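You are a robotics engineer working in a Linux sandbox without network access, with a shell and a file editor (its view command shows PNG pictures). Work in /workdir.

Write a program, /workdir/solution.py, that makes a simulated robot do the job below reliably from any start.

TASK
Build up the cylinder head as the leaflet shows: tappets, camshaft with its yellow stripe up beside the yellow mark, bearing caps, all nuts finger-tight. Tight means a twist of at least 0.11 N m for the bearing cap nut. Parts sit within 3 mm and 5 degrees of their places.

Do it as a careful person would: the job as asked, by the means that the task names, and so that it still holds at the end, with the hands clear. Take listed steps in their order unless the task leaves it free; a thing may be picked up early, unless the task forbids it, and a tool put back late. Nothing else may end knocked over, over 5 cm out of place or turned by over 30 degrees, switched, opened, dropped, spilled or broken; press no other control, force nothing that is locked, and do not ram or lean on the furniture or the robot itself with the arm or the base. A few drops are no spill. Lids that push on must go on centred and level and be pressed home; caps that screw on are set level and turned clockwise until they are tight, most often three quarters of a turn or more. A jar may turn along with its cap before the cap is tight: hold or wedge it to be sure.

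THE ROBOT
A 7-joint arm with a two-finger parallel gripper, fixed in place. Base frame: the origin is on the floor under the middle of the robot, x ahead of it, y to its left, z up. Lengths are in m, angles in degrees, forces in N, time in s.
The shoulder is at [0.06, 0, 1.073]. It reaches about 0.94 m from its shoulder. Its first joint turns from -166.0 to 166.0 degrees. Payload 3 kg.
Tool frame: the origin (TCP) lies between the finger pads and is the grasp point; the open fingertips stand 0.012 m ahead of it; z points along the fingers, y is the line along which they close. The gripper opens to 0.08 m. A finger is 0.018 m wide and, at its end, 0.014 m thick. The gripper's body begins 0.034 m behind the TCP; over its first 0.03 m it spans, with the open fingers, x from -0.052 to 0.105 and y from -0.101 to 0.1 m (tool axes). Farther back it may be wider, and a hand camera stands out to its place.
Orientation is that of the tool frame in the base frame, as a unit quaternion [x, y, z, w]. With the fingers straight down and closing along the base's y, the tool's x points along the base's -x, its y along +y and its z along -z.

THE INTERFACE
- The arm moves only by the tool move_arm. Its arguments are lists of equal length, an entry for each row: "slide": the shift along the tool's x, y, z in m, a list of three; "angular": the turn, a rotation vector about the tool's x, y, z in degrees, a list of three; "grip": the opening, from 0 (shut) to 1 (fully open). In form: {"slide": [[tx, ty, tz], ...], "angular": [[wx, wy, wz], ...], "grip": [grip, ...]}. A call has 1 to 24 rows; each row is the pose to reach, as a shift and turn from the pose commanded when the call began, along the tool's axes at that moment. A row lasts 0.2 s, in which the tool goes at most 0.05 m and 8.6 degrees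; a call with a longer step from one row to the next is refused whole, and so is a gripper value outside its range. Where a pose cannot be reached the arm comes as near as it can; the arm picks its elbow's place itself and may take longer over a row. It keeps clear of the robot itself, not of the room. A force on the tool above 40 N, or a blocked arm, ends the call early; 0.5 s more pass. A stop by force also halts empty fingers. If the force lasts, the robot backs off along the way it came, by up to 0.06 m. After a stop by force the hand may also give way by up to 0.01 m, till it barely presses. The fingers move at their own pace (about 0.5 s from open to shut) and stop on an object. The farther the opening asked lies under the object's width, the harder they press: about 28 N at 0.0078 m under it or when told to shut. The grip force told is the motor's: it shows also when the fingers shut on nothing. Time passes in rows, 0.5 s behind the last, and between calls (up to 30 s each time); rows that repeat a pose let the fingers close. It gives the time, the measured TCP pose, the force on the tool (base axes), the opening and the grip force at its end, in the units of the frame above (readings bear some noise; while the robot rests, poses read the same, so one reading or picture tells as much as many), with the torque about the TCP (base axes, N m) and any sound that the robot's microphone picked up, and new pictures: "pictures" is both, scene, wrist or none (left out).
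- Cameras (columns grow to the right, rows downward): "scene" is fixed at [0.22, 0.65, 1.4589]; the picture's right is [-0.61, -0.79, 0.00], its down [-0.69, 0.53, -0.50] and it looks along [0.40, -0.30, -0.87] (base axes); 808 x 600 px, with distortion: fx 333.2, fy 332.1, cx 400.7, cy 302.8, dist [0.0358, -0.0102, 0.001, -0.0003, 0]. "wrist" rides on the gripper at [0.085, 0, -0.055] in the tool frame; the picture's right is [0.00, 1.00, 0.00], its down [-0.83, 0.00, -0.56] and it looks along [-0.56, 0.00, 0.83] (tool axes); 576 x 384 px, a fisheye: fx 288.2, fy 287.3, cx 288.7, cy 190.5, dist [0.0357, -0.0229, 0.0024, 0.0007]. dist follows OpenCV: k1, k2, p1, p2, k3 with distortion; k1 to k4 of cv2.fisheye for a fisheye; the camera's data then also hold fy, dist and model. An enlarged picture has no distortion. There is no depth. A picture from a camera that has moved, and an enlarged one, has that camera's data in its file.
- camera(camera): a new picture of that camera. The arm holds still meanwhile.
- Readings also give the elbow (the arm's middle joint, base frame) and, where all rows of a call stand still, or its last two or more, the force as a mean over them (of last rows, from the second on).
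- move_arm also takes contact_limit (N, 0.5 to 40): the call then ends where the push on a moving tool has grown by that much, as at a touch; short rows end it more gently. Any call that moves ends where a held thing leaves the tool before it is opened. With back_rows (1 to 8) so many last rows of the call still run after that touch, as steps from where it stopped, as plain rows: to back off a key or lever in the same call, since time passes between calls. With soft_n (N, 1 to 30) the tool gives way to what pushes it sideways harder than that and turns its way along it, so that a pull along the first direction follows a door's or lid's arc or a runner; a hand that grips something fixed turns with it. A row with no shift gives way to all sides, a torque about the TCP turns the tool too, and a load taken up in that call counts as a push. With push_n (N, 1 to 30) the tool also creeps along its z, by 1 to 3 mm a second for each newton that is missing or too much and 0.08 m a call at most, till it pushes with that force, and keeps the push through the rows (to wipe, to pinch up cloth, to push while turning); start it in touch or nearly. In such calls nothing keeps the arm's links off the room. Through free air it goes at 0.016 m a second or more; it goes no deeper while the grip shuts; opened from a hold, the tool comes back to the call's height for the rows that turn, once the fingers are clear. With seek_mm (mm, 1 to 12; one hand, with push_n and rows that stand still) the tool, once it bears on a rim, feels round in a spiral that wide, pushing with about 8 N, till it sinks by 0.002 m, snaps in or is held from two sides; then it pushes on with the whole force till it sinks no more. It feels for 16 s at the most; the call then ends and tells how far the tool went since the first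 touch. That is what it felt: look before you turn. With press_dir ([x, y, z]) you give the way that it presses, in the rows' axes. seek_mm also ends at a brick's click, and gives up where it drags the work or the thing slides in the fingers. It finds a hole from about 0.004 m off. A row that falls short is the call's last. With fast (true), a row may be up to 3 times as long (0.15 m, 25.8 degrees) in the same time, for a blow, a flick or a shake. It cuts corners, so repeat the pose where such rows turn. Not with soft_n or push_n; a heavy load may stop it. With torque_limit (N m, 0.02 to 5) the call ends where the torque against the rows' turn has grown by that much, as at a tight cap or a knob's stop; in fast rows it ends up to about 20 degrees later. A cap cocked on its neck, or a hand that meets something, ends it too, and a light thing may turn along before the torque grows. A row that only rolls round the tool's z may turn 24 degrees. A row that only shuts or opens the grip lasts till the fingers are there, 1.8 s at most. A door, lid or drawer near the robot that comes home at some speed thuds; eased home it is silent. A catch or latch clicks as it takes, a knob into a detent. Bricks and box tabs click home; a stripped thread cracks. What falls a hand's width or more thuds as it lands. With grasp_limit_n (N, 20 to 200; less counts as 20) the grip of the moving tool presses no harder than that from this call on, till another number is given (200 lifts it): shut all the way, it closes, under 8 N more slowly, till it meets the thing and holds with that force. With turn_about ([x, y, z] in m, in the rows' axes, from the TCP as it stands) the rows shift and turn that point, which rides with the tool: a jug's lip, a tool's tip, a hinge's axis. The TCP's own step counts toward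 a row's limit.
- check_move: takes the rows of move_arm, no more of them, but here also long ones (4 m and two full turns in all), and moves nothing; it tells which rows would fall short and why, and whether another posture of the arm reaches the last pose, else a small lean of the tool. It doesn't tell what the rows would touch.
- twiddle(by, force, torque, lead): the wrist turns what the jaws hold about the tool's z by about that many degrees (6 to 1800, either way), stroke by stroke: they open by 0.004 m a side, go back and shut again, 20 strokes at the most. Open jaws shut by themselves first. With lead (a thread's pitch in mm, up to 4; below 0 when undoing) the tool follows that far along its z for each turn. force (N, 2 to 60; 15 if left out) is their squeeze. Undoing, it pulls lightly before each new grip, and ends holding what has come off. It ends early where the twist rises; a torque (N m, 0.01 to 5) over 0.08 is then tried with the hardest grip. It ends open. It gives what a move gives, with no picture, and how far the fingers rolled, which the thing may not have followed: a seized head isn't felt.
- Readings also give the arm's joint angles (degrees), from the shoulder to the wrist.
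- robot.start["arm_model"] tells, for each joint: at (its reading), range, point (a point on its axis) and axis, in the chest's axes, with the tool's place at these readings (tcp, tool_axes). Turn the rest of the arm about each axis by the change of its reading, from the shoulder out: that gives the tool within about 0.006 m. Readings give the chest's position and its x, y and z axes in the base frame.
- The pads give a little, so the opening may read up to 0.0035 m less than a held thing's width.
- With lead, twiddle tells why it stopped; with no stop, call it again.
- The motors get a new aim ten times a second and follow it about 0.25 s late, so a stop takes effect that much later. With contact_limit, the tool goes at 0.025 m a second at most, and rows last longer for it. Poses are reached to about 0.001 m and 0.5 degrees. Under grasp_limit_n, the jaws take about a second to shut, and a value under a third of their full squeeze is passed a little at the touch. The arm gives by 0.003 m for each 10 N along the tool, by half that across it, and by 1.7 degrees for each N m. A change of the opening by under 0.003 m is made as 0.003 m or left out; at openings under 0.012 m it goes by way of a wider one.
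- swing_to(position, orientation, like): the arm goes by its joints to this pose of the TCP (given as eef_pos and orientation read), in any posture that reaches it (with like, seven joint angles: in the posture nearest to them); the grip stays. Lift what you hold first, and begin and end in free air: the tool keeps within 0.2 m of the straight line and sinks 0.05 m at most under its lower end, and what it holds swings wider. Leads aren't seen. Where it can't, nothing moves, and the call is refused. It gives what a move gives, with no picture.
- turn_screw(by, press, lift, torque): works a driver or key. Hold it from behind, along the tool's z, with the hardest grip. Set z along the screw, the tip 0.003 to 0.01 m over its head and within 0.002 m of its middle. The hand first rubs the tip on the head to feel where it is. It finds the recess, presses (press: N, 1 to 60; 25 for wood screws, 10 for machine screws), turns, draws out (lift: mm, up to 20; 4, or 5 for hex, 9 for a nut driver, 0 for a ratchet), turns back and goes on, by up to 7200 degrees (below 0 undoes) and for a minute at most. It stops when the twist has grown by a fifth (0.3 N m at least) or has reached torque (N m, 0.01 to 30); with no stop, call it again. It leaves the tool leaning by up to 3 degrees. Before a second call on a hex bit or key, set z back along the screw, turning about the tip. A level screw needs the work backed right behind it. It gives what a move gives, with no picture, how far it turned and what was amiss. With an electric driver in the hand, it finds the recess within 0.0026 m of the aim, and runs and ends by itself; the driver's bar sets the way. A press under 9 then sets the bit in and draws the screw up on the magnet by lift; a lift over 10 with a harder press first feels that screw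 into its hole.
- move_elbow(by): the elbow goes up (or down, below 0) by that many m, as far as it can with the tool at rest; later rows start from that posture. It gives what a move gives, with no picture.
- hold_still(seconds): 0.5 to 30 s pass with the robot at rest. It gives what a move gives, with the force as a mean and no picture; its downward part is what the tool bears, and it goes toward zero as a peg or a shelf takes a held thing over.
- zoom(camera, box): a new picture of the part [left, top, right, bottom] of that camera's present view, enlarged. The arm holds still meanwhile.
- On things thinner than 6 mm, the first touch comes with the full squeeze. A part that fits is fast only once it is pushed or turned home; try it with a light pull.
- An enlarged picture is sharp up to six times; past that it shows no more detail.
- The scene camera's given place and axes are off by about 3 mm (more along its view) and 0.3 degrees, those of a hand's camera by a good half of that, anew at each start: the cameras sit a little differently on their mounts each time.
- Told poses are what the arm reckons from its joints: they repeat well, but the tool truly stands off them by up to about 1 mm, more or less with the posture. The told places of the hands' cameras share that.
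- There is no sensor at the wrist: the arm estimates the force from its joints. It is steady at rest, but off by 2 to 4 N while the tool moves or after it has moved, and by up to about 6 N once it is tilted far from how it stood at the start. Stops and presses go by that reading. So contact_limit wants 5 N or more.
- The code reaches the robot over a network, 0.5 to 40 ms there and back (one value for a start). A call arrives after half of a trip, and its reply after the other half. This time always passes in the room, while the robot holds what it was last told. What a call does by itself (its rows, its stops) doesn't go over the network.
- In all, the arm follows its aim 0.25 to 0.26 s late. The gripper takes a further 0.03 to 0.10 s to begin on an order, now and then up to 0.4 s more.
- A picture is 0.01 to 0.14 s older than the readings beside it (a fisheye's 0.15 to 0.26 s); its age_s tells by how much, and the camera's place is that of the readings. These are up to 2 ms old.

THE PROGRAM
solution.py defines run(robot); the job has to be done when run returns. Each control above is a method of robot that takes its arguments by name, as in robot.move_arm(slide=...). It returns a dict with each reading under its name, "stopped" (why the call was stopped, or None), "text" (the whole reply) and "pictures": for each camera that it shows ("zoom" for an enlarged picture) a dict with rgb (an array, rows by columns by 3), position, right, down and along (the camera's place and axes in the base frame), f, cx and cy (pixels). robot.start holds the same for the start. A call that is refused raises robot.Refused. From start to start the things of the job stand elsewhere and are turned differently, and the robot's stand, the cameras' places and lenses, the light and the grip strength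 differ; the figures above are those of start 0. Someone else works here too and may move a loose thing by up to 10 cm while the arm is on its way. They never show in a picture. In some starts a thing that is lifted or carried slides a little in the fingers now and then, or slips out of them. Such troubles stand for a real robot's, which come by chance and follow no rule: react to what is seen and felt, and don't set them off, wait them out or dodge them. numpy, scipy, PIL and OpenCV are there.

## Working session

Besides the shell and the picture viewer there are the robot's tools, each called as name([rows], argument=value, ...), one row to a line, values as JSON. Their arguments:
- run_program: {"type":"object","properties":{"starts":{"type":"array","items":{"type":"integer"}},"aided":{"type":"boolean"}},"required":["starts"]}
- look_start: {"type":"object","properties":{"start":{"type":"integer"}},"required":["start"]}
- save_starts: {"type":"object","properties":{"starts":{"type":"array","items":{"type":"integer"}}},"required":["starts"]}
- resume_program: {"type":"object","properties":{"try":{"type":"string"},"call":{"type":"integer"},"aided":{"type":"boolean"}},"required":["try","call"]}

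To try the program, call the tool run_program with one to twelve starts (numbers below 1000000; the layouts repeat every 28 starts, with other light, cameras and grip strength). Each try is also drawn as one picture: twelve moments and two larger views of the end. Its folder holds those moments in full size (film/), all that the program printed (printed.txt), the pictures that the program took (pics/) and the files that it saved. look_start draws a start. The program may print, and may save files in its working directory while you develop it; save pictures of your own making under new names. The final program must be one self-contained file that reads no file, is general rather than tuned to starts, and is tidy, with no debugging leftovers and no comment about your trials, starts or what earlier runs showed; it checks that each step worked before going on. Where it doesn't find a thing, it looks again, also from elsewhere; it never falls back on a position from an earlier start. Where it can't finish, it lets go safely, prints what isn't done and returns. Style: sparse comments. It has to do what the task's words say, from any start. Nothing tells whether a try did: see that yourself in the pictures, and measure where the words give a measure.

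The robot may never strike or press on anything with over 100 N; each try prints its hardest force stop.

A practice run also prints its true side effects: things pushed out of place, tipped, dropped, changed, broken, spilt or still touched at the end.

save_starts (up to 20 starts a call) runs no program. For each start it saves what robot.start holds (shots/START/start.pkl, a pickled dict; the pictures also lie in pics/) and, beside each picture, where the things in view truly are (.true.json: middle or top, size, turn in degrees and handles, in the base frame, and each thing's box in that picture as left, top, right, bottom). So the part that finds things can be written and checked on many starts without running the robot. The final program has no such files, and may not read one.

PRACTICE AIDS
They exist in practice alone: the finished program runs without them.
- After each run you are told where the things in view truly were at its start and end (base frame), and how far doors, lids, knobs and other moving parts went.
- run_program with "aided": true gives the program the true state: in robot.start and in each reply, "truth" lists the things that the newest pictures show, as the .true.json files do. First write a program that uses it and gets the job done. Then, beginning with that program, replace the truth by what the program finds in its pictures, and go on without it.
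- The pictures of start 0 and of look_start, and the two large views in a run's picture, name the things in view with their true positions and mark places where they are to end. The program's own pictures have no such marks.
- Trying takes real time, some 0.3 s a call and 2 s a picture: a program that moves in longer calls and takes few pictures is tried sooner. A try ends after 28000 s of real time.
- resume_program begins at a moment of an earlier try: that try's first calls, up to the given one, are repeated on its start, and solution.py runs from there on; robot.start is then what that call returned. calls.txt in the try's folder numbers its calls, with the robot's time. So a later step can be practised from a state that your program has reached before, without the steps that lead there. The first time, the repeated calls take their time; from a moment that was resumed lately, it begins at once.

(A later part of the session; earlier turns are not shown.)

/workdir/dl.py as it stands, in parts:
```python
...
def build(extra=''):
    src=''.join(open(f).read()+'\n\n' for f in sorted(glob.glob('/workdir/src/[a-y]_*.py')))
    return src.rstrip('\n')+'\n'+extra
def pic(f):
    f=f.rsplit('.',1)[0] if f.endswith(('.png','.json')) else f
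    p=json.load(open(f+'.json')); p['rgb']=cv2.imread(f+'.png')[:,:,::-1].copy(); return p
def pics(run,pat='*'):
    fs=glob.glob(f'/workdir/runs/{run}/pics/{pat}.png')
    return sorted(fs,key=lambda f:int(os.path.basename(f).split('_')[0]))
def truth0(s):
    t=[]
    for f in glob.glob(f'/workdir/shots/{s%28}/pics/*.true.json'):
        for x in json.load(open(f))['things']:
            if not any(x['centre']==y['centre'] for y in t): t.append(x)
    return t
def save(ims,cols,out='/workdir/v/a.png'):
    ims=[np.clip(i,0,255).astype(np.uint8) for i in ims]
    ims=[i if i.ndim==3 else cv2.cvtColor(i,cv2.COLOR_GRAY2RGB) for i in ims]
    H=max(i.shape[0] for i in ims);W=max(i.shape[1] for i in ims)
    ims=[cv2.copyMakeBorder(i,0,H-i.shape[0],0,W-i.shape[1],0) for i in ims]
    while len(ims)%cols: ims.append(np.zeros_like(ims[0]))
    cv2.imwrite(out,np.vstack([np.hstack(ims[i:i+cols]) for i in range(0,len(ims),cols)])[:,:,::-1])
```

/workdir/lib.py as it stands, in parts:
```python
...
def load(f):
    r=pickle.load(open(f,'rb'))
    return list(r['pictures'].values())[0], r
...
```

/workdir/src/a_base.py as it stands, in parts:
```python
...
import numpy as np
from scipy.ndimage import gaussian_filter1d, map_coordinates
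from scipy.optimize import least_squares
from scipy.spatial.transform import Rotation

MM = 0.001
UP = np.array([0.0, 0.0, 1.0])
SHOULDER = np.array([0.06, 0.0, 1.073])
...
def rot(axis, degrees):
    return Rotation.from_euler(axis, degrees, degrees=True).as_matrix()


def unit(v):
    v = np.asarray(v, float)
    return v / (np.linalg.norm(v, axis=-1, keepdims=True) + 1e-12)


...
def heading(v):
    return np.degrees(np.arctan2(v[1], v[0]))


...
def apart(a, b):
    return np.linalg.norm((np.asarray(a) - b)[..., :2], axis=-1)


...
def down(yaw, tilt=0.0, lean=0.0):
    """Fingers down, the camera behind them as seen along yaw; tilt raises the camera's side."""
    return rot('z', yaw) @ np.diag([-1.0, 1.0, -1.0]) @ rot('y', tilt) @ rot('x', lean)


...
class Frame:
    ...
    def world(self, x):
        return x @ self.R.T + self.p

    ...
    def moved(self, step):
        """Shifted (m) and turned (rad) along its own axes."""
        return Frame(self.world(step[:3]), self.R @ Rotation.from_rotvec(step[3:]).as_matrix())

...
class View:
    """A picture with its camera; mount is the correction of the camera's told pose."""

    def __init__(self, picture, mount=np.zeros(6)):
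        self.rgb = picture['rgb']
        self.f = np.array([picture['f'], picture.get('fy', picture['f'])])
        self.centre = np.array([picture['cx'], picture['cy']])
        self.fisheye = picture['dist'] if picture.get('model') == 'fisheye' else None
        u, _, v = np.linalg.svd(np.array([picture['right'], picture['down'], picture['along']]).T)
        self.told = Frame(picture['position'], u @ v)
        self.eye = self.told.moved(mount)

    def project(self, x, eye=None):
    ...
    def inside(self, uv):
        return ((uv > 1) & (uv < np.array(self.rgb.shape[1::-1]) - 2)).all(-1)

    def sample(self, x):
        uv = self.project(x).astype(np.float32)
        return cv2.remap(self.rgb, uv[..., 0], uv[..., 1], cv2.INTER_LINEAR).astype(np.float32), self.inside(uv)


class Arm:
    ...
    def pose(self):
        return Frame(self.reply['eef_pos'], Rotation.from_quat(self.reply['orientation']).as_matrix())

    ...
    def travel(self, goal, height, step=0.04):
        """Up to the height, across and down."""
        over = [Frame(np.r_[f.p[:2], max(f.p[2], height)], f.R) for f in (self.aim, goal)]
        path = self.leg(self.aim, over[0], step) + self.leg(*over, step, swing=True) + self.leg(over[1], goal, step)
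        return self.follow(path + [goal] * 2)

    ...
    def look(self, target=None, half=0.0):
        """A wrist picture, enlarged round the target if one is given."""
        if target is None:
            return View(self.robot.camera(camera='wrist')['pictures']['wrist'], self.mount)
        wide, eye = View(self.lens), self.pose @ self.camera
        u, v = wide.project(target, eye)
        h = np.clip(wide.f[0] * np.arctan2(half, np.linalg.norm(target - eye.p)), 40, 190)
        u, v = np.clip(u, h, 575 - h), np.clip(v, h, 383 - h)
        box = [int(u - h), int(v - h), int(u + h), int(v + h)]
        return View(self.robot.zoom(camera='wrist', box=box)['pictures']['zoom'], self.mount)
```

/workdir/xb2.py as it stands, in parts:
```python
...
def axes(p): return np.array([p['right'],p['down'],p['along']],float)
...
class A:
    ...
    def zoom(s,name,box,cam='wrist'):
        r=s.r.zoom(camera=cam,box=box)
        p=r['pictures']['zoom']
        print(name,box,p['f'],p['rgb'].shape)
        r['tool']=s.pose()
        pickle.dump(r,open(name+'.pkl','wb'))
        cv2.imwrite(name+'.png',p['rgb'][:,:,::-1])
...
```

View /workdir/v/b.png

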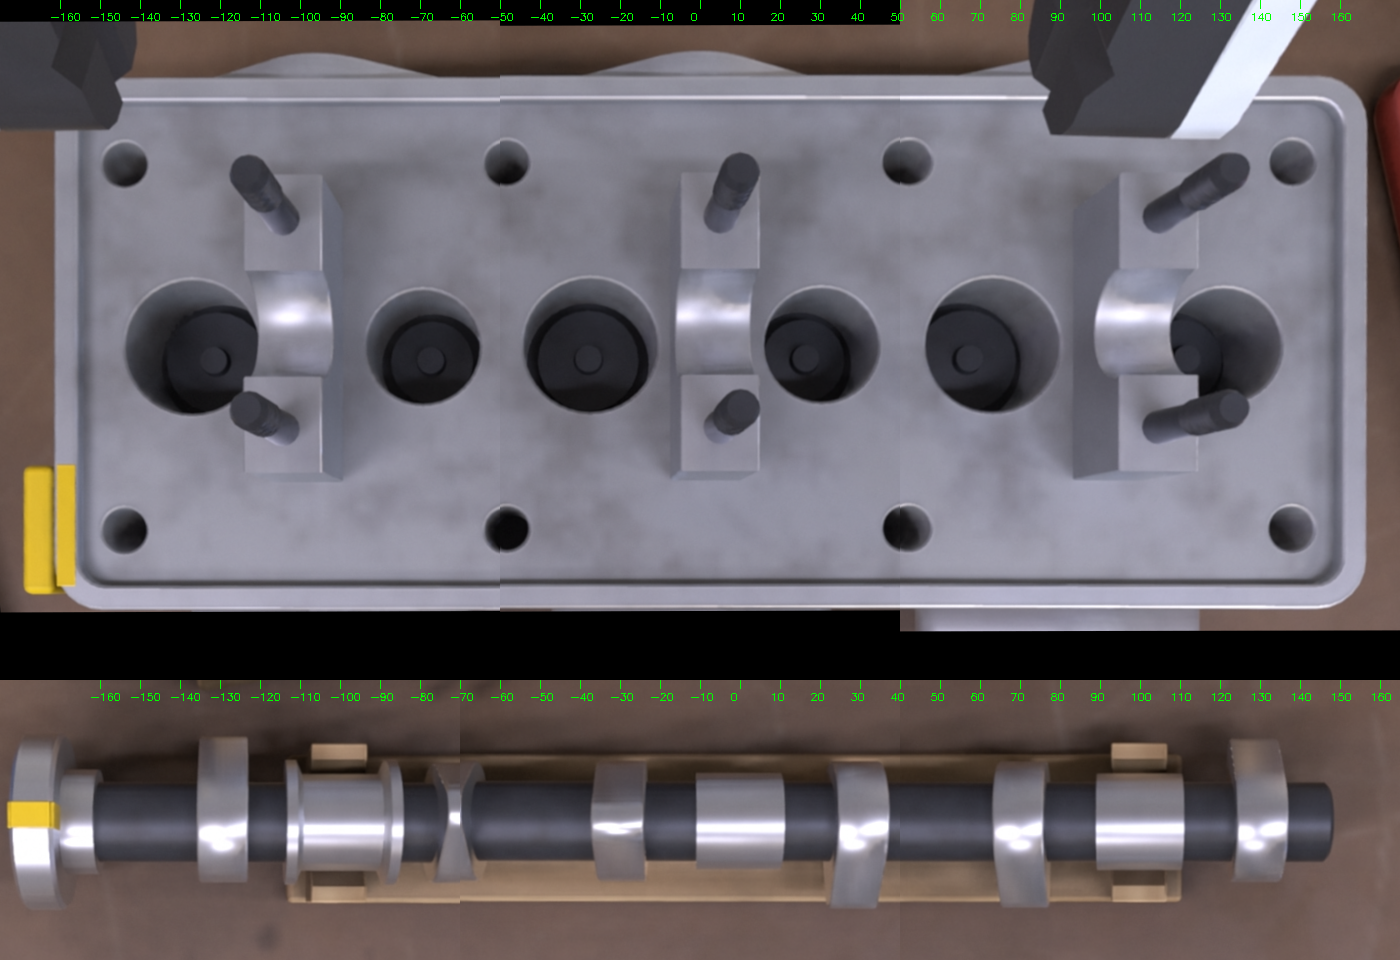

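View /workdir/v/a.png

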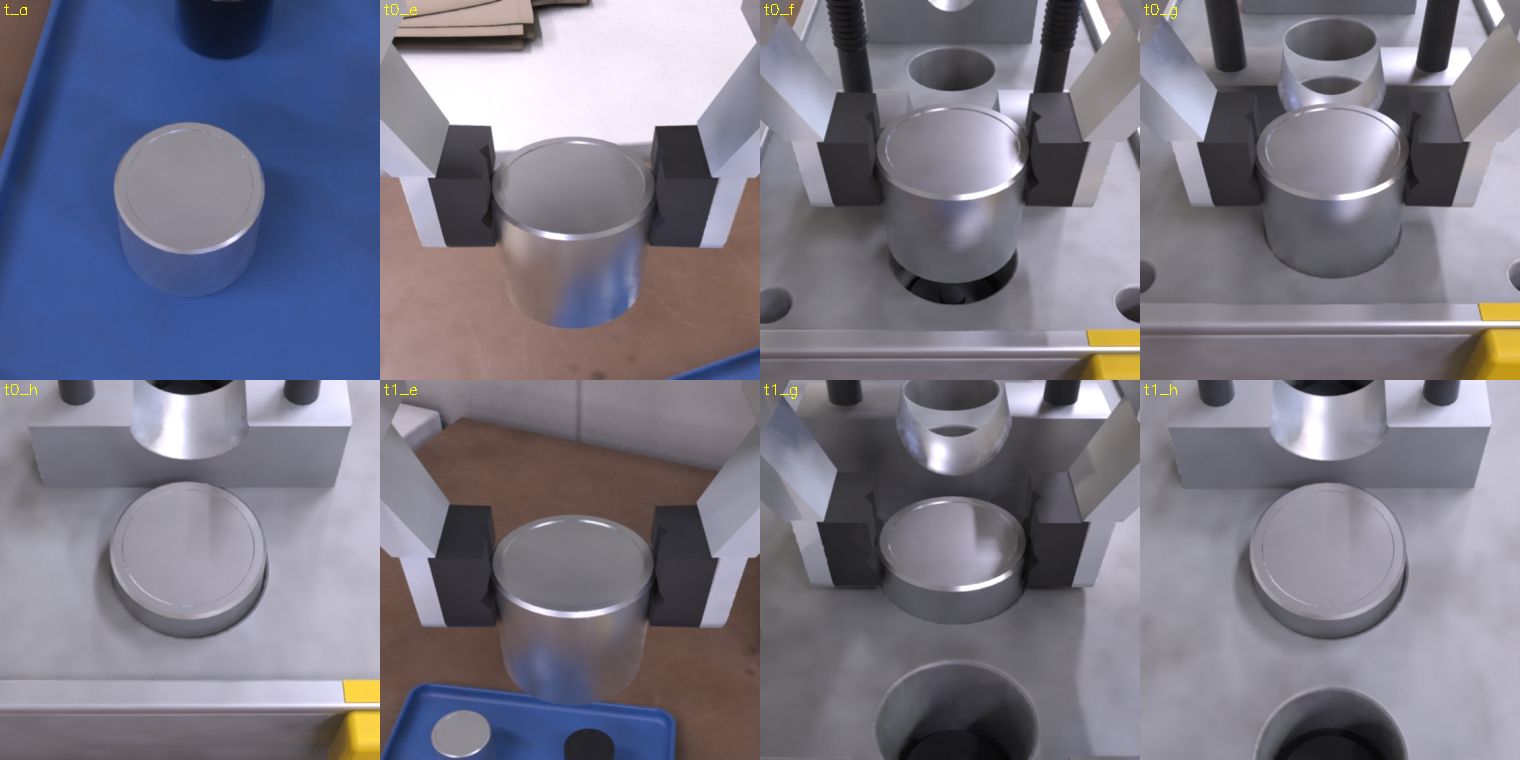

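```bash
cd /workdir && cat > src/b_shapes.py <<'E'
class Shape:
    """Edges to match in pictures, and convex solids that hide edges. Given in mm, kept in m."""

    def __init__(self, spacing=2.0):
        self.spacing = spacing
        self.points, self.tangents = np.zeros((0, 3)), np.zeros((0, 3))
        self.barrels, self.solids = [], []

    def line(self, *corners):
        for a, b in zip(np.array(corners[:-1], float), np.array(corners[1:], float)):
            n = max(1, round(np.linalg.norm(b - a) / self.spacing))
            self.points = np.r_[self.points, (a + np.outer((np.arange(n) + 0.5) / n, b - a)) * MM]
            self.tangents = np.r_[self.tangents, np.tile(unit(b - a), (n, 1))]

    @staticmethod
    def spokes(axis, angles):
        u = np.array([0.0, 1.0, 0.0])
        return np.outer(np.cos(angles), u) + np.outer(np.sin(angles), np.cross(axis, u))

    def circle(self, centre, radius, axis=UP, share=1.0):
        n = max(12, round(2 * np.pi * radius * share / self.spacing))
        spokes = self.spokes(axis, (np.arange(n) + 0.5) / n * 2 * np.pi * share)
        self.points = np.r_[self.points, (np.array(centre) + radius * spokes) * MM]
        self.tangents = np.r_[self.tangents, np.cross(axis, spokes)]

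    def solid(self, normals, corners):
        self.solids.append((normals, ((normals * corners).sum(1) - 0.15) * MM))

    def box(self, low, high):
        self.solid(np.r_[-np.eye(3), np.eye(3)], np.array([low] * 3 + [high] * 3))

    def barrel(self, a, b, radius, ends=True, sides=True, faces=24):
        a, b = np.array(a, float), np.array(b, float)
        axis = unit(b - a)
        spokes = self.spokes(axis, np.arange(faces) / faces * 2 * np.pi)
        self.solid(np.r_[spokes, [-axis, axis]], np.r_[a + radius * spokes, [a, b]])
        if ends:
            self.circle(a, radius, axis)
            self.circle(b, radius, axis)
        if sides:
            n = max(1, round(np.linalg.norm(b - a) / self.spacing))
            self.barrels.append(((a + np.outer((np.arange(n) + 0.5) / n, b - a)) * MM, axis, radius * MM))

    def hides(self, points, eye):
        hidden = np.zeros(len(points), bool)
        for normals, offsets in self.solids:
            room, rate = offsets - points @ normals.T, (eye - points) @ normals.T + 1e-12
            enter = np.where(rate < 0, room / rate, 0).max(1)
            hidden |= np.maximum(enter, 0) < np.where(rate > 0, room / rate, 1).min(1)
        return hidden

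    def edges(self, frame, eye, screens=()):
        """Points and directions of the edges seen from the eye, in the shape's own frame."""
        local = frame.local(eye)
        points, tangents = [self.points], [self.tangents]
        for spine, axis, radius in self.barrels:
            out = local - spine[0] - axis * ((local - spine[0]) @ axis)
            c = min(1.0, radius / np.linalg.norm(out))
            for side in (-1, 1):
                points.append(spine + radius * (c * unit(out) + side * np.sqrt(1 - c * c) * np.cross(axis, unit(out))))
                tangents.append(np.tile(axis, (len(spine), 1)))
        points, tangents = np.concatenate(points), np.concatenate(tangents)
        hidden = self.hides(points, local)
        for shape, place in screens:
            hidden |= shape.hides(place.local(frame.world(points)), place.local(eye))
        return points[~hidden], tangents[~hidden]


BORES = {'large tappet': (-129, -29, 71), 'small tappet': (-71, 29, 129)}
SADDLES = (0, -100, 100)
LOBES = (-129, -71, -29, 29, 71, 129)
BOLT_HOLES = [(x, y) for x in (-146, -50, 50, 146) for y in (-46, 46)]
DECK = 0.0845
TRAY = 0.004


def head_shape():
    s = Shape(2.5)
    for x, y, radius in [(x, 0, 16.7) for x in BORES['large tappet']] + [(x, 0, 14.2) for x in BORES['small tappet']]:
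        s.circle((x, y, 0), radius)
    for x, y in BOLT_HOLES:
        s.circle((x, y, 0), 5.4)
    for x in SADDLES:
        s.box((x - 10, -35, 0), (x + 10, 35, 25))
        for y in (-24, 24):
            s.box((x - 5, y - 5, 25), (x + 5, y + 5, 56))
    return s


def tappet_shape(radius):
    s = Shape()
    s.barrel((0, 0, -12.4), (0, 0, 12.4), radius)
    return s


def cap_shape():
    s = Shape()
    s.box((-9, -34, -10), (9, 34, 10))
    s.line((-9, -34, 10), (9, -34, 10), (9, 34, 10), (-9, 34, 10), (-9, -34, 10))
    for side in (-1, 1):
        s.line((-9, 12 * side, -10), (-9, 34 * side, -10), (9, 34 * side, -10), (9, 12 * side, -10), (-9, 12 * side, -10))
        s.circle((9 * side, 0, -10), 12, np.array([1.0, 0, 0]), 0.5)
        for end in (-1, 1):
            s.line((9 * side, 34 * end, -10), (9 * side, 34 * end, 10))
            s.circle((0, 24 * side, 10 * end), 4.6)
    return s


def nut_shape():
    s = Shape(1.0)
    s.barrel((0, 0, -5.5), (0, 0, -4), 8, sides=False)
    s.barrel((0, 0, -4), (0, 0, 5.5), 6.5, ends=False, sides=False, faces=6)
    corners = [rot('z', a)[:, 0] * 7.5 for a in range(0, 361, 60)]
    s.line(*[c + UP * 5.5 for c in corners])
    for c in corners[:6]:
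        s.line(c - UP * 4, c + UP * 5.5)
    for z in (-5.5, 5.5):
        s.circle((0, 0, z), 4.1)
    return s


def camshaft_shape():
    s = Shape(2.5)
    for a, b, radius in [(-178.5, -168.5, 22), (-114, -111, 15.5), (-89, -86, 15.5), (-11, 11, 12), (89, 111, 12)]:
        s.barrel((a, 0, 0), (b, 0, 0), radius)
    s.barrel((-161, 0, 0), (146.5, 0, 0), 10, ends=False)
    s.barrel((-168.5, 0, 0), (-161, 0, 0), 13, ends=False, sides=False)
    s.barrel((-111, 0, 0), (-89, 0, 0), 12, ends=False, sides=False)
    for x in LOBES:
        s.barrel((x - 6, 0, 0), (x + 6, 0, 0), 21, ends=False, sides=False)
        for face in (-6, 6):
            s.circle((x + face * 1.02, 0, 0), 10.1, np.array([1.0, 0, 0]))
    return s


def finger_shape(width):
    s = Shape()
    w = width / MM / 2
    for side in (-1, 1):
        for inner, outer, z0, z1 in [(0, 19, -10, 13), (8, 34, -34, -8)]:
            ys = sorted([side * (w + inner), side * (w + outer)])
            s.box((-11, ys[0], z0), (11, ys[1], z1))
    s.box((-52, -110, -90), (35, 110, -32))
    return s


HEAD, CAMSHAFT = head_shape(), camshaft_shape()
E
cat > src/c_vision.py <<'E'
def edge_pixels(view, frame, points, tangents):
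    """Where edges fall in the picture, their normals there, and metres per pixel."""
    x = frame.world(points)
    uv = view.project(x)
    along = unit(view.project(x + tangents @ frame.R.T * 1e-4) - uv)
    return uv, along[:, ::-1] * [-1, 1], np.linalg.norm(x - view.eye.p, axis=1) / view.f[0]


def find_edges(view, uv, normals, span):
    """Offset and strength of the best colour step within span pixels along each normal."""
    blur = max(1.0, span / 6)
    image = cv2.GaussianBlur(view.rgb.astype(np.float32), (0, 0), blur)
    offsets = np.linspace(-1.3 * span, 1.3 * span, 27)
    at = (uv[:, None] + normals[:, None] * offsets[:, None]).astype(np.float32)
    profile = cv2.remap(image, at[..., 0], at[..., 1], cv2.INTER_LINEAR, borderMode=cv2.BORDER_REPLICATE)
    step = offsets[1] - offsets[0]
    slope = np.linalg.norm(gaussian_filter1d(profile, 1.0, axis=1, order=1), axis=2) * blur / step
    a, b, c = slope[:, :-2], slope[:, 1:-1], slope[:, 2:]
    merit = np.where((b >= a) & (b > c), b * np.exp(-0.5 * (offsets[1:-1] / span) ** 2), 0)
    pick = np.arange(len(uv)), merit.argmax(1)
    shift = np.clip((a - c)[pick] / (2 * (a - 2 * b + c)[pick] - 1e-9), -0.5, 0.5)
    return offsets[1:-1][pick[1]] + shift * step, np.clip((b[pick] - 1.5) / 3, 0, 1) * (merit[pick] > 0)


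def fit(shape, start, views, sigma, spans=(2.5, 1.5, 0.8, 0.5, 0.5), axes=np.eye(3), screens=(), mount=False):
    """Moves the shape onto the edges in the views; returns its frame and the share of edges found.

    sigma is how far it may be from start: mm along and degrees about the axes. With mount, the
    camera's seat on the hand is fitted as well.
    """
    sigma = np.r_[sigma, [2, 2, 2, 0.3, 0.3, 0.3] if mount else []] * np.tile([MM] * 3 + [np.pi / 180] * 3, 1 + mount)

    def place(x):
        step = x * sigma
        frame = Frame(start.p + axes @ step[:3], Rotation.from_rotvec(axes @ step[3:6]).as_matrix() @ start.R)
        return frame, [v.told.moved(step[6:]) if mount else v.eye for v in views]

    x, share = np.zeros(len(sigma)), 0.0
    for span in spans:
        frame, eyes = place(x)
        nudged = [place(x + 0.01 * e) for e in np.eye(len(x))]
        rows = []
        for i, view in enumerate(views):
            view.eye = eyes[i]
            points, tangents = shape.edges(frame, view.eye.p, list(screens) + view.screens)
            uv, normals, scale = edge_pixels(view, frame, points, tangents)
            seen = view.inside(uv)
            if seen.sum() < 10:
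                continue
            points, uv, normals, scale = points[seen], uv[seen], normals[seen], scale[seen]
            offset, strength = find_edges(view, uv, normals, max(2.0, span * MM / scale.mean()))
            slopes = [((view.project(f.world(points), e[i]) - uv) * normals).sum(1) / 0.01 for f, e in nudged]
            noise = np.maximum(0.3 * span * MM / scale, 0.5)
            rows.append(np.c_[np.array([offset] + slopes).T / noise[:, None], strength])
        if not rows:
            return start, 0.0
        rows = np.concatenate(rows)
        offset, slopes, strength = rows[:, 0], rows[:, 1:-1], rows[:, -1]
        step = np.zeros(len(x))
        for _ in range(6):
            weight = strength / (1 + (offset - slopes @ step) ** 2) * 30 * len(views) / len(rows)
            step = np.linalg.solve(slopes.T * weight @ slopes + np.eye(len(x)), slopes.T * weight @ offset - x)
        x += step
        share = np.mean(strength * np.exp(-((offset - slopes @ step) / 2) ** 2))
    return place(x)[0], (x[6:] * sigma[6:] if mount else share)


def scan(shape, frames, view, reach, grain, screens=()):
    """Slides the shape level from each frame; returns (score, frame) pairs, the best first."""
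    distance = np.linalg.norm(frames[0].p - view.eye.p)
    blur = max(0.8, 0.6 * grain * view.f[0] / distance)
    image = cv2.GaussianBlur(view.rgb.astype(np.float32), (0, 0), blur)
    gx, gy = (cv2.Sobel(image, cv2.CV_32F, *d, scale=blur / 8) for d in ((1, 0), (0, 1)))
    tensor = np.dstack([(gx * gx).sum(2), (gx * gy).sum(2), (gy * gy).sum(2)])
    steps = np.arange(-round(reach / grain), round(reach / grain) + 1) * grain
    shifts = np.array([(x, y, 0) for x in steps for y in steps])
    found = []
    for frame in frames:
        points, tangents = shape.edges(frame, view.eye.p, list(screens) + view.screens)
        if len(points) < 20:
            continue
        uv, n, _ = edge_pixels(view, frame, points, tangents)
        at = (uv + (view.project(frame.p + shifts) - view.project(frame.p))[:, None]).astype(np.float32)
        t = cv2.remap(tensor, at[..., 0], at[..., 1], cv2.INTER_LINEAR)
        across = np.abs(t[..., 0] * n[:, 0] ** 2 + 2 * t[..., 1] * n[:, 0] * n[:, 1] + t[..., 2] * n[:, 1] ** 2)
        total = t[..., 0] + t[..., 2] + 1e-6
        scores = ((across / total) ** 3 * np.sqrt(total) / (np.sqrt(total) + 4)).mean(1)
        found.append((scores.max(), Frame(frame.p + shifts[scores.argmax()], frame.R)))
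    return sorted(found, key=lambda f: -f[0])


class Plan:
    """The views laid flat on a level plane, seen from above."""

    def __init__(self, views, centre, half, grain):
        self.grain = grain
        steps = np.arange(-round(half / grain), round(half / grain) + 1) * grain
        self.points = centre + np.stack([*np.meshgrid(steps, steps), np.zeros((len(steps),) * 2)], -1)
        self.rgb = np.zeros(self.points.shape, np.float32)
        nearest = np.full(self.points.shape[:2], np.inf)
        for view in views:
            rgb, seen = view.sample(self.points)
            distance = apart(self.points, view.eye.p)
            take = seen & (distance < nearest)
            self.rgb[take], nearest[take] = rgb[take], distance[take]
        self.seen = np.isfinite(nearest)

    def match(self, image, paint, half, yaws):
        """Best (score, frame) of a pattern; paint gives its values and extent from x and y in mm."""
        n = round(half / self.grain)
        x, y = np.meshgrid(*[np.arange(-n, n + 1) * self.grain / MM] * 2)
        image = cv2.copyMakeBorder(image.astype(np.float32), n, n, n, n, cv2.BORDER_REPLICATE)
        best = (-1.0, None)
        for yaw in yaws:
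            c, s = rot('z', yaw)[:2, 0]
            values, extent = paint(c * x + s * y, c * y - s * x)
            extent = extent.astype(np.float32)
            values = cv2.GaussianBlur(values.astype(np.float32), (0, 0), 0.7)
            values = (values - (values * extent).sum() / extent.sum()) * extent
            cross, mean, square = (cv2.matchTemplate(a, b, cv2.TM_CCORR)
                                   for a, b in ((image, values), (image, extent), (image * image, extent)))
            spread = np.maximum(square - mean ** 2 / extent.sum(), 0) + 0.003 * extent.sum()
            score = cross / np.sqrt(spread * (values ** 2).sum())
            at = np.unravel_index(score.argmax(), score.shape)
            if score[at] > best[0]:
                best = (score[at], Frame(self.points[at], rot('z', yaw)))
        return best


def saturation(rgb):
    return (rgb.max(-1) - rgb.min(-1)) / (rgb.max(-1) + 12)


def yellowness(rgb):
    return (rgb[..., :2].min(-1) - rgb[..., 2]) / (rgb.max(-1) + 12)


def paint_head(x, y):
    values = np.where((abs(x) < 163) & (abs(y) < 66), 1.0, 0.4)
    for hx, hy, radius in [(x, 0, 15) for x in LOBES] + [(x, y, 5) for x, y in BOLT_HOLES]:
        values[np.hypot(x - hx, y - hy) < radius] = 0
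    return values, (abs(x) < 172) & (abs(y) < 74)


def paint_camshaft(x, y):
    values = np.where((abs(y) < 10) & (abs(x + 7) < 154), 0.0, 0.4)
    for middle, half, radius in [(x, 6, 15) for x in LOBES] + [(-172, 8, 20), (-100, 14, 13), (0, 11, 12), (100, 11, 12)]:
        values[(abs(x - middle) < half) & (abs(y) < radius)] = 1
    return values, (abs(x + 16) < 170) & (abs(y) < 16)


def paint_leaflet(x, y):
    return (abs(x) < 220) & (y > 0), (abs(x) < 260) & (abs(y) < 25)
E
python3 - <<'E'
import re
f='/workdir/src/a_base.py'; s=open(f).read()
s=s.replace("from scipy.ndimage import gaussian_filter1d, map_coordinates\nfrom scipy.optimize import least_squares\n","from scipy.ndimage import gaussian_filter1d\n")
s=s.replace("""    def __init__(self, picture, mount=np.zeros(6)):
        self.rgb = picture['rgb']
""","""    def __init__(self, picture, mount=np.zeros(6), screens=()):
        self.rgb = picture['rgb']
        self.screens = list(screens)
""")
s=s.replace("""        return cv2.remap(self.rgb, uv[..., 0], uv[..., 1], cv2.INTER_LINEAR).astype(np.float32), self.inside(uv)
""","""        seen = self.inside(uv)
        for shape, place in self.screens:
            seen[seen] = ~shape.hides(place.local(x[seen]), place.local(self.eye.p))
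        return cv2.remap(self.rgb, uv[..., 0], uv[..., 1], cv2.INTER_LINEAR).astype(np.float32), seen
""")
s=s.replace("""        if target is None:
            return View(self.robot.camera(camera='wrist')['pictures']['wrist'], self.mount)
""","""        hand = [(finger_shape(self.width), self.pose)]
        if target is None:
            return View(self.robot.camera(camera='wrist')['pictures']['wrist'], self.mount, hand)
""").replace("['pictures']['zoom'], self.mount)","['pictures']['zoom'], self.mount, hand)")
open(f,'w').write(s)
E
cat >> dl.py <<'E'
def hand_of(g,v,width):
    cam=g['Frame']([0.085,0,-0.055],np.array([[0,1,0],[-0.827,0,-0.5622],[-0.5622,0,0.827]]).T)
    return [(g['finger_shape'](width), v.told@cam.inv)]
def draw(view,shape,frame,screens=(),col=(0,255,0),im=None):
    im=view.rgb.copy() if im is None else im
    P,T=shape.edges(frame,view.eye.p,list(screens)+view.screens)
    for u,v in view.project(frame.world(P)):
        if abs(u)<3000 and abs(v)<3000: cv2.circle(im,(int(u*8),int(v*8)),8,col,-1,shift=3)
    return im
E
cat > t1.py <<'E'
from dl import *
import time
exec(build())
ims=[]
for s in range(12):
    vs=[View(pic(f)) for f in pics(f'014_start{s}','*wrist')[-4:]]
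    for v in vs: v.screens=hand_of(globals(),v,0.08)
    t=time.time()
    pl=Plan(vs,np.array([.45,.3,.8245]),.6,.004)
    g=pl.rgb.mean(2)/255
    sc,H=pl.match(g,paint_head,.19,range(0,180,4)); t1=time.time()
    p2=Plan(vs,np.array([.45,.3,.775]),.6,.003)
    sc2,C=p2.match(p2.rgb.mean(2)/255,paint_camshaft,.19,range(0,360,3)); t2=time.time()
    p3=Plan(vs,np.r_[H.p[:2],.74],.45,.005)
    sc3,L=p3.match(p3.rgb.min(2)/255*(saturation(p3.rgb)<.3),paint_leaflet,.27,np.arange(-40,41,3)+H.yaw+(180 if (H.p-SHOULDER)@H.R[:,1]<0 else 0))
    T=[x for x in truth0(s) if x['name']=='camshaft'][0]
    print(s,'head',round(sc,2),H.p.round(3),round(H.yaw),'cam',round(sc2,2),(C.at(-16,0,0)-T['centre']).round(3),round(C.yaw-T['yaw']),'leaf',round(sc3,2),H.local(L.p).round(3),round(L.yaw-H.yaw),round(t1-t,1),round(t2-t1,1))
    im=p3.rgb.copy(); f=lambda x:tuple(int(a) for a in (x-p3.points[0,0])[:2]/p3.grain)
    cv2.line(im,f(L.at(-220,0,0)),f(L.at(220,0,0)),(0,255,0));cv2.line(im,f(H.at(-160,0,0)),f(H.at(160,0,0)),(0,255,255))
    ims.append(cv2.resize(im[::-1],None,fx=2,fy=2))
save(ims,4)
E
python3 t1.py
```

```text
0 head 0.52 [0.518 0.512 0.824] 136 cam 0.62 [-0.    -0.003  0.006] 1 leaf 0.68 [ 0.162 -0.219 -0.085] -181 0.3 1.3
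1 head 0.56 [0.482 0.484 0.824] 136 cam 0.57 [-0.002  0.     0.006] 1 leaf 0.83 [ 0.116 -0.221 -0.085] -187 0.3 1.3
2 head 0.52 [0.726 0.    0.824] 92 cam 0.6 [-0.004 -0.     0.006] 2 leaf 0.76 [ 0.128 -0.2   -0.084] -184 0.3 1.3
3 head 0.59 [0.306 0.516 0.824] 136 cam 0.46 [0.004 0.003 0.006] 3 leaf 0.94 [-0.095 -0.175 -0.085] -181 0.3 1.3
4 head 0.61 [0.45  0.444 0.824] 136 cam 0.55 [ 0.004 -0.002  0.006] 1 leaf 0.8 [-0.064 -0.208 -0.085] -175 0.3 1.3
5 head 0.56 [0.63  0.1   0.824] 92 cam 0.52 [0.    0.003 0.006] 1 leaf 0.75 [ 0.045 -0.137 -0.084] -169 0.3 1.3
6 head 0.6 [0.446 0.376 0.824] 136 cam 0.57 [0.001 0.001 0.006] -1 leaf 0.95 [-0.113 -0.185 -0.085] -181 0.3 1.3
7 head 0.35 [0.586 0.516 0.824] 136 cam 0.54 [-0.002 -0.003  0.006] 1 leaf 0.55 [ 0.197 -0.233 -0.085] -190 0.3 1.4
8 head 0.62 [0.342 0.488 0.824] 136 cam 0.51 [0.007 0.009 0.006] 0 leaf 0.89 [ 0.102 -0.242 -0.085] -184 0.3 1.3
9 head 0.49 [0.478 0.552 0.824] 136 cam 0.55 [-0.002  0.001  0.006] -1 leaf 0.9 [ 0.099 -0.203 -0.085] -172 0.3 1.3
10 head 0.5 [0.518 0.516 0.824] 136 cam 0.57 [ 0.    -0.002  0.006] -1 leaf 0.74 [ 0.134 -0.204 -0.085] -190 0.3 1.3
11 head 0.62 [0.378 0.444 0.824] 136 cam 0.55 [0.001 0.002 0.006] -2 leaf 0.93 [-0.088 -0.168 -0.085] -181 0.3 1.3
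```

View /workdir/v/a.png

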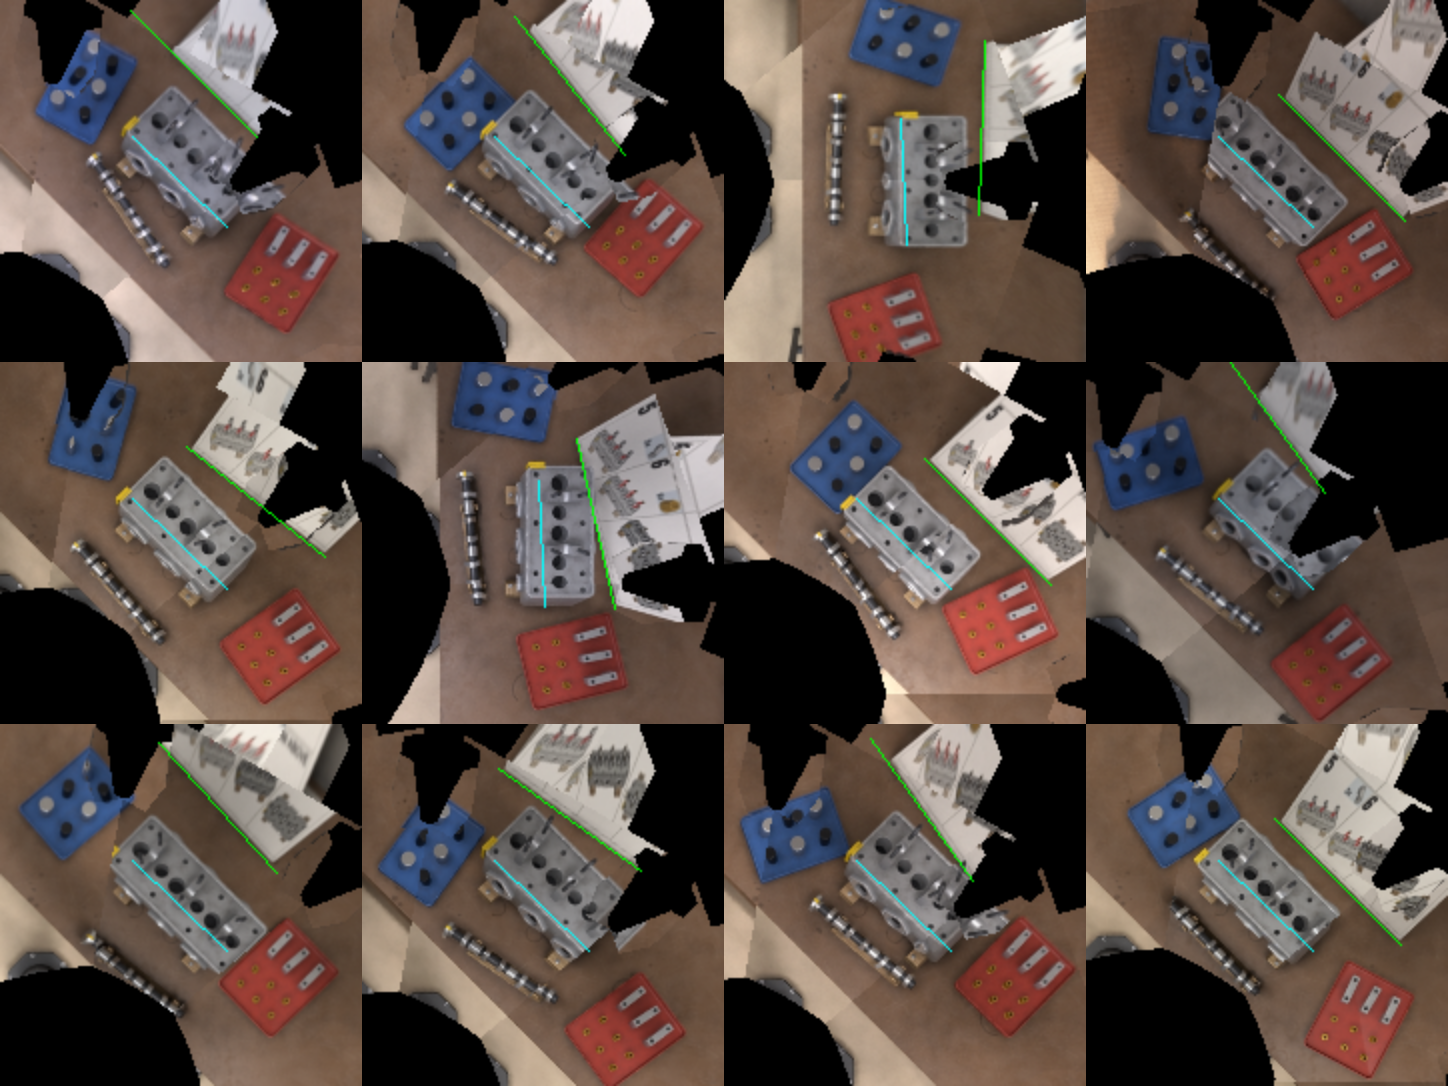

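```bash
cd /workdir && cp src/a_base.py solution.py && cat src/b_shapes.py >> solution.py && cat >> solution.py <<'E'
import pickle
def run(robot):
    a=Arm(robot)
    sc=View(robot.start['pictures']['scene'])
    P=np.array([0.36,0.42,1.12])
    d=unit(P-sc.eye.p)
    for name,R in [('y',None),('x',None),('z',None)]:
        if name=='y': R=down(heading(d)+90,0,0)
        if name=='x': R=down(heading(d)+0,45,0)
        if name=='z': R=down(heading(d)+180,-50,0)
        g=Frame(P,R); ok=a.travel(g,1.0)
        u,v=sc.project(a.pose.at(20,0,-60)); h=130
        r=robot.zoom(camera='scene',box=[int(u-h),int(v-h),int(u+h),int(v+h)])
        pickle.dump((r['pictures']['zoom'],a.pose.p,a.pose.R),open(name+'.pkl','wb')); print(ok)
E
```

```text
(no output)
```

run_program(starts=[9])

```text
start 9: the program crashed; ended at 3 s after 3 calls; force stops 0; side effects: none; picture: runs/015_start9/film.png
truly, at the start (base frame, m): large silver tappet middle [0.131, 0.651, 0.757], turned -36.0 degrees; small black tappet middle [0.189, 0.609, 0.757], turned -36.0 degrees; large silver tappet middle [0.229, 0.664, 0.757], turned -36.0 degrees; small black tappet middle [0.171, 0.706, 0.757], turned -36.0 degrees; large silver tappet middle [0.211, 0.761, 0.757], turned -36.0 degrees; small black tappet middle [0.269, 0.719, 0.757], turned -36.0 degrees; camshaft middle [0.379, 0.392, 0.769], turned -35.0 degrees; bearing cap middle [0.691, 0.309, 0.754], turned -52.0 degrees; bearing cap middle [0.723, 0.266, 0.754], turned -57.0 degrees; bearing cap middle [0.755, 0.222, 0.754], turned -53.0 degrees; bearing cap nut middle [0.627, 0.261, 0.749], turned -54.0 degrees; bearing cap nut middle [0.586, 0.232, 0.749], turned -45.0 degrees; bearing cap nut middle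 [0.659, 0.218, 0.749], turned -37.0 degrees; bearing cap nut middle [0.618, 0.188, 0.749], turned -28.0 degrees; bearing cap nut middle [0.691, 0.175, 0.749], turned -20.0 degrees; bearing cap nut middle [0.651, 0.145, 0.749], turned -11.0 degrees
truly, at the end (base frame, m): large silver tappet middle [0.131, 0.651, 0.757], turned -36.0 degrees; small black tappet middle [0.189, 0.609, 0.757], turned -36.0 degrees; large silver tappet middle [0.229, 0.664, 0.757], turned -36.0 degrees; small black tappet middle [0.171, 0.706, 0.757], turned -36.0 degrees; large silver tappet middle [0.211, 0.761, 0.757], turned -36.0 degrees; small black tappet middle [0.269, 0.719, 0.757], turned -36.0 degrees; camshaft middle [0.379, 0.392, 0.769], turned -35.0 degrees; bearing cap middle [0.691, 0.309, 0.754], turned -52.0 degrees; bearing cap middle [0.723, 0.266, 0.754], turned -57.0 degrees; bearing cap middle [0.755, 0.222, 0.754], turned -53.0 degrees; bearing cap nut middle [0.627, 0.261, 0.749], turned -54.0 degrees; bearing cap nut middle [0.586, 0.232, 0.749], turned -45.0 degrees; bearing cap nut middle [0.659, 0.218, 0.749], turned -37.0 degrees; bearing cap nut middle [0.618, 0.188, 0.749], turned -28.0 degrees; bearing cap nut middle [0.691, 0.175, 0.749], turned -20.0 degrees; bearing cap nut middle [0.651, 0.145, 0.749], turned -11.0 degrees
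Traceback (most recent call last):
  File "solution.py", line 362, in run
    r=robot.zoom(camera='scene',box=[int(u-h),int(v-h),int(u+h),int(v+h)])
Refused: 814 is not a number from 0 to 808
```

```bash
cd /workdir && sed -i 's/P=np.array(\[0.36,0.42,1.12\])/P=sc.eye.world(UP*0.42); print(P)/; s/box=\[int(u-h),int(v-h),int(u+h),int(v+h)\])$/box=[int(max(0,u-h)),int(max(0,v-h)),int(min(807,u+h)),int(min(599,v+h))])/' solution.py && tail -14 solution.py
```

```text
import pickle
def run(robot):
    a=Arm(robot)
    sc=View(robot.start['pictures']['scene'])
    P=sc.eye.world(UP*0.42); print(P)
    d=unit(P-sc.eye.p)
    for name,R in [('y',None),('x',None),('z',None)]:
        if name=='y': R=down(heading(d)+90,0,0)
        if name=='x': R=down(heading(d)+0,45,0)
        if name=='z': R=down(heading(d)+180,-50,0)
        g=Frame(P,R); ok=a.travel(g,1.0)
        u,v=sc.project(a.pose.at(20,0,-60)); h=130
        r=robot.zoom(camera='scene',box=[int(max(0,u-h)),int(max(0,v-h)),int(min(807,u+h)),int(min(599,v+h))])
        pickle.dump((r['pictures']['zoom'],a.pose.p,a.pose.R),open(name+'.pkl','wb')); print(ok)
```

run_program(starts=[9])

```text
start 9: the program ran to its end; ended at 10 s after 7 calls; force stops 0; side effects: none; picture: runs/016_start9/film.png
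truly, at the start (base frame, m): large silver tappet middle [0.131, 0.651, 0.757], turned -36.0 degrees; small black tappet middle [0.189, 0.609, 0.757], turned -36.0 degrees; large silver tappet middle [0.229, 0.664, 0.757], turned -36.0 degrees; small black tappet middle [0.171, 0.706, 0.757], turned -36.0 degrees; large silver tappet middle [0.211, 0.761, 0.757], turned -36.0 degrees; small black tappet middle [0.269, 0.719, 0.757], turned -36.0 degrees; camshaft middle [0.379, 0.392, 0.769], turned -35.0 degrees; bearing cap middle [0.691, 0.309, 0.754], turned -52.0 degrees; bearing cap middle [0.723, 0.266, 0.754], turned -57.0 degrees; bearing cap middle [0.755, 0.222, 0.754], turned -53.0 degrees; bearing cap nut middle [0.627, 0.261, 0.749], turned -54.0 degrees; bearing cap nut middle [0.586, 0.232, 0.749], turned -45.0 degrees; bearing cap nut middle [0.659, 0.218, 0.749], turned -37.0 degrees; bearing cap nut middle [0.618, 0.188, 0.749], turned -28.0 degrees; bearing cap nut middle [0.691, 0.175, 0.749], turned -20.0 degrees; bearing cap nut middle [0.651, 0.145, 0.749], turned -11.0 degrees
truly, at the end (base frame, m): large silver tappet middle [0.131, 0.651, 0.757], turned -36.0 degrees; small black tappet middle [0.189, 0.609, 0.757], turned -36.0 degrees; large silver tappet middle [0.229, 0.664, 0.757], turned -36.0 degrees; small black tappet middle [0.171, 0.706, 0.757], turned -36.0 degrees; large silver tappet middle [0.211, 0.761, 0.757], turned -36.0 degrees; small black tappet middle [0.269, 0.719, 0.757], turned -36.0 degrees; camshaft middle [0.379, 0.392, 0.769], turned -35.0 degrees; bearing cap middle [0.691, 0.309, 0.754], turned -52.0 degrees; bearing cap middle [0.723, 0.266, 0.754], turned -57.0 degrees; bearing cap middle [0.755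, 0.222, 0.754], turned -53.0 degrees; bearing cap nut middle [0.627, 0.261, 0.749], turned -54.0 degrees; bearing cap nut middle [0.586, 0.232, 0.749], turned -45.0 degrees; bearing cap nut middle [0.659, 0.218, 0.749], turned -37.0 degrees; bearing cap nut middle [0.618, 0.188, 0.749], turned -28.0 degrees; bearing cap nut middle [0.691, 0.175, 0.749], turned -20.0 degrees; bearing cap nut middle [0.651, 0.145, 0.749], turned -11.0 degrees
[0.34680174 0.67877271 1.00322837]
True
False
False
```

```bash
cd /workdir && cat > t2.py <<'E'
from dl import *
import pickle
exec(build())
ims=[]
for n in 'yxz':
    p,P,R=pickle.load(open(f'runs/016_start9/{n}.pkl','rb')); v=View(p); F=Frame(P,R); im=v.rgb.copy()
    def box(lo,hi,col):
        s=Shape(3)
        for z in (lo[2],hi[2]): s.line((lo[0],lo[1],z),(hi[0],lo[1],z),(hi[0],hi[1],z),(lo[0],hi[1],z),(lo[0],lo[1],z))
        for x in (lo[0],hi[0]):
            for y in (lo[1],hi[1]): s.line((x,y,lo[2]),(x,y,hi[2]))
        draw(v,s,F,col=col,im=im)
    box((-32,-102,-100),(32,102,-34),(0,255,0)); box((-52,-30,-100),(105,30,-34),(255,0,0))
    ims.append(im); print(F.local(v.eye.p))
save(ims,3)
E
python3 t2.py
```

```text
[ 0.00189099  0.29903508 -0.29555624]
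[ 0.21389317  0.2593668  -0.25177316]
[-0.4170048   0.04923973 -0.00311178]
```

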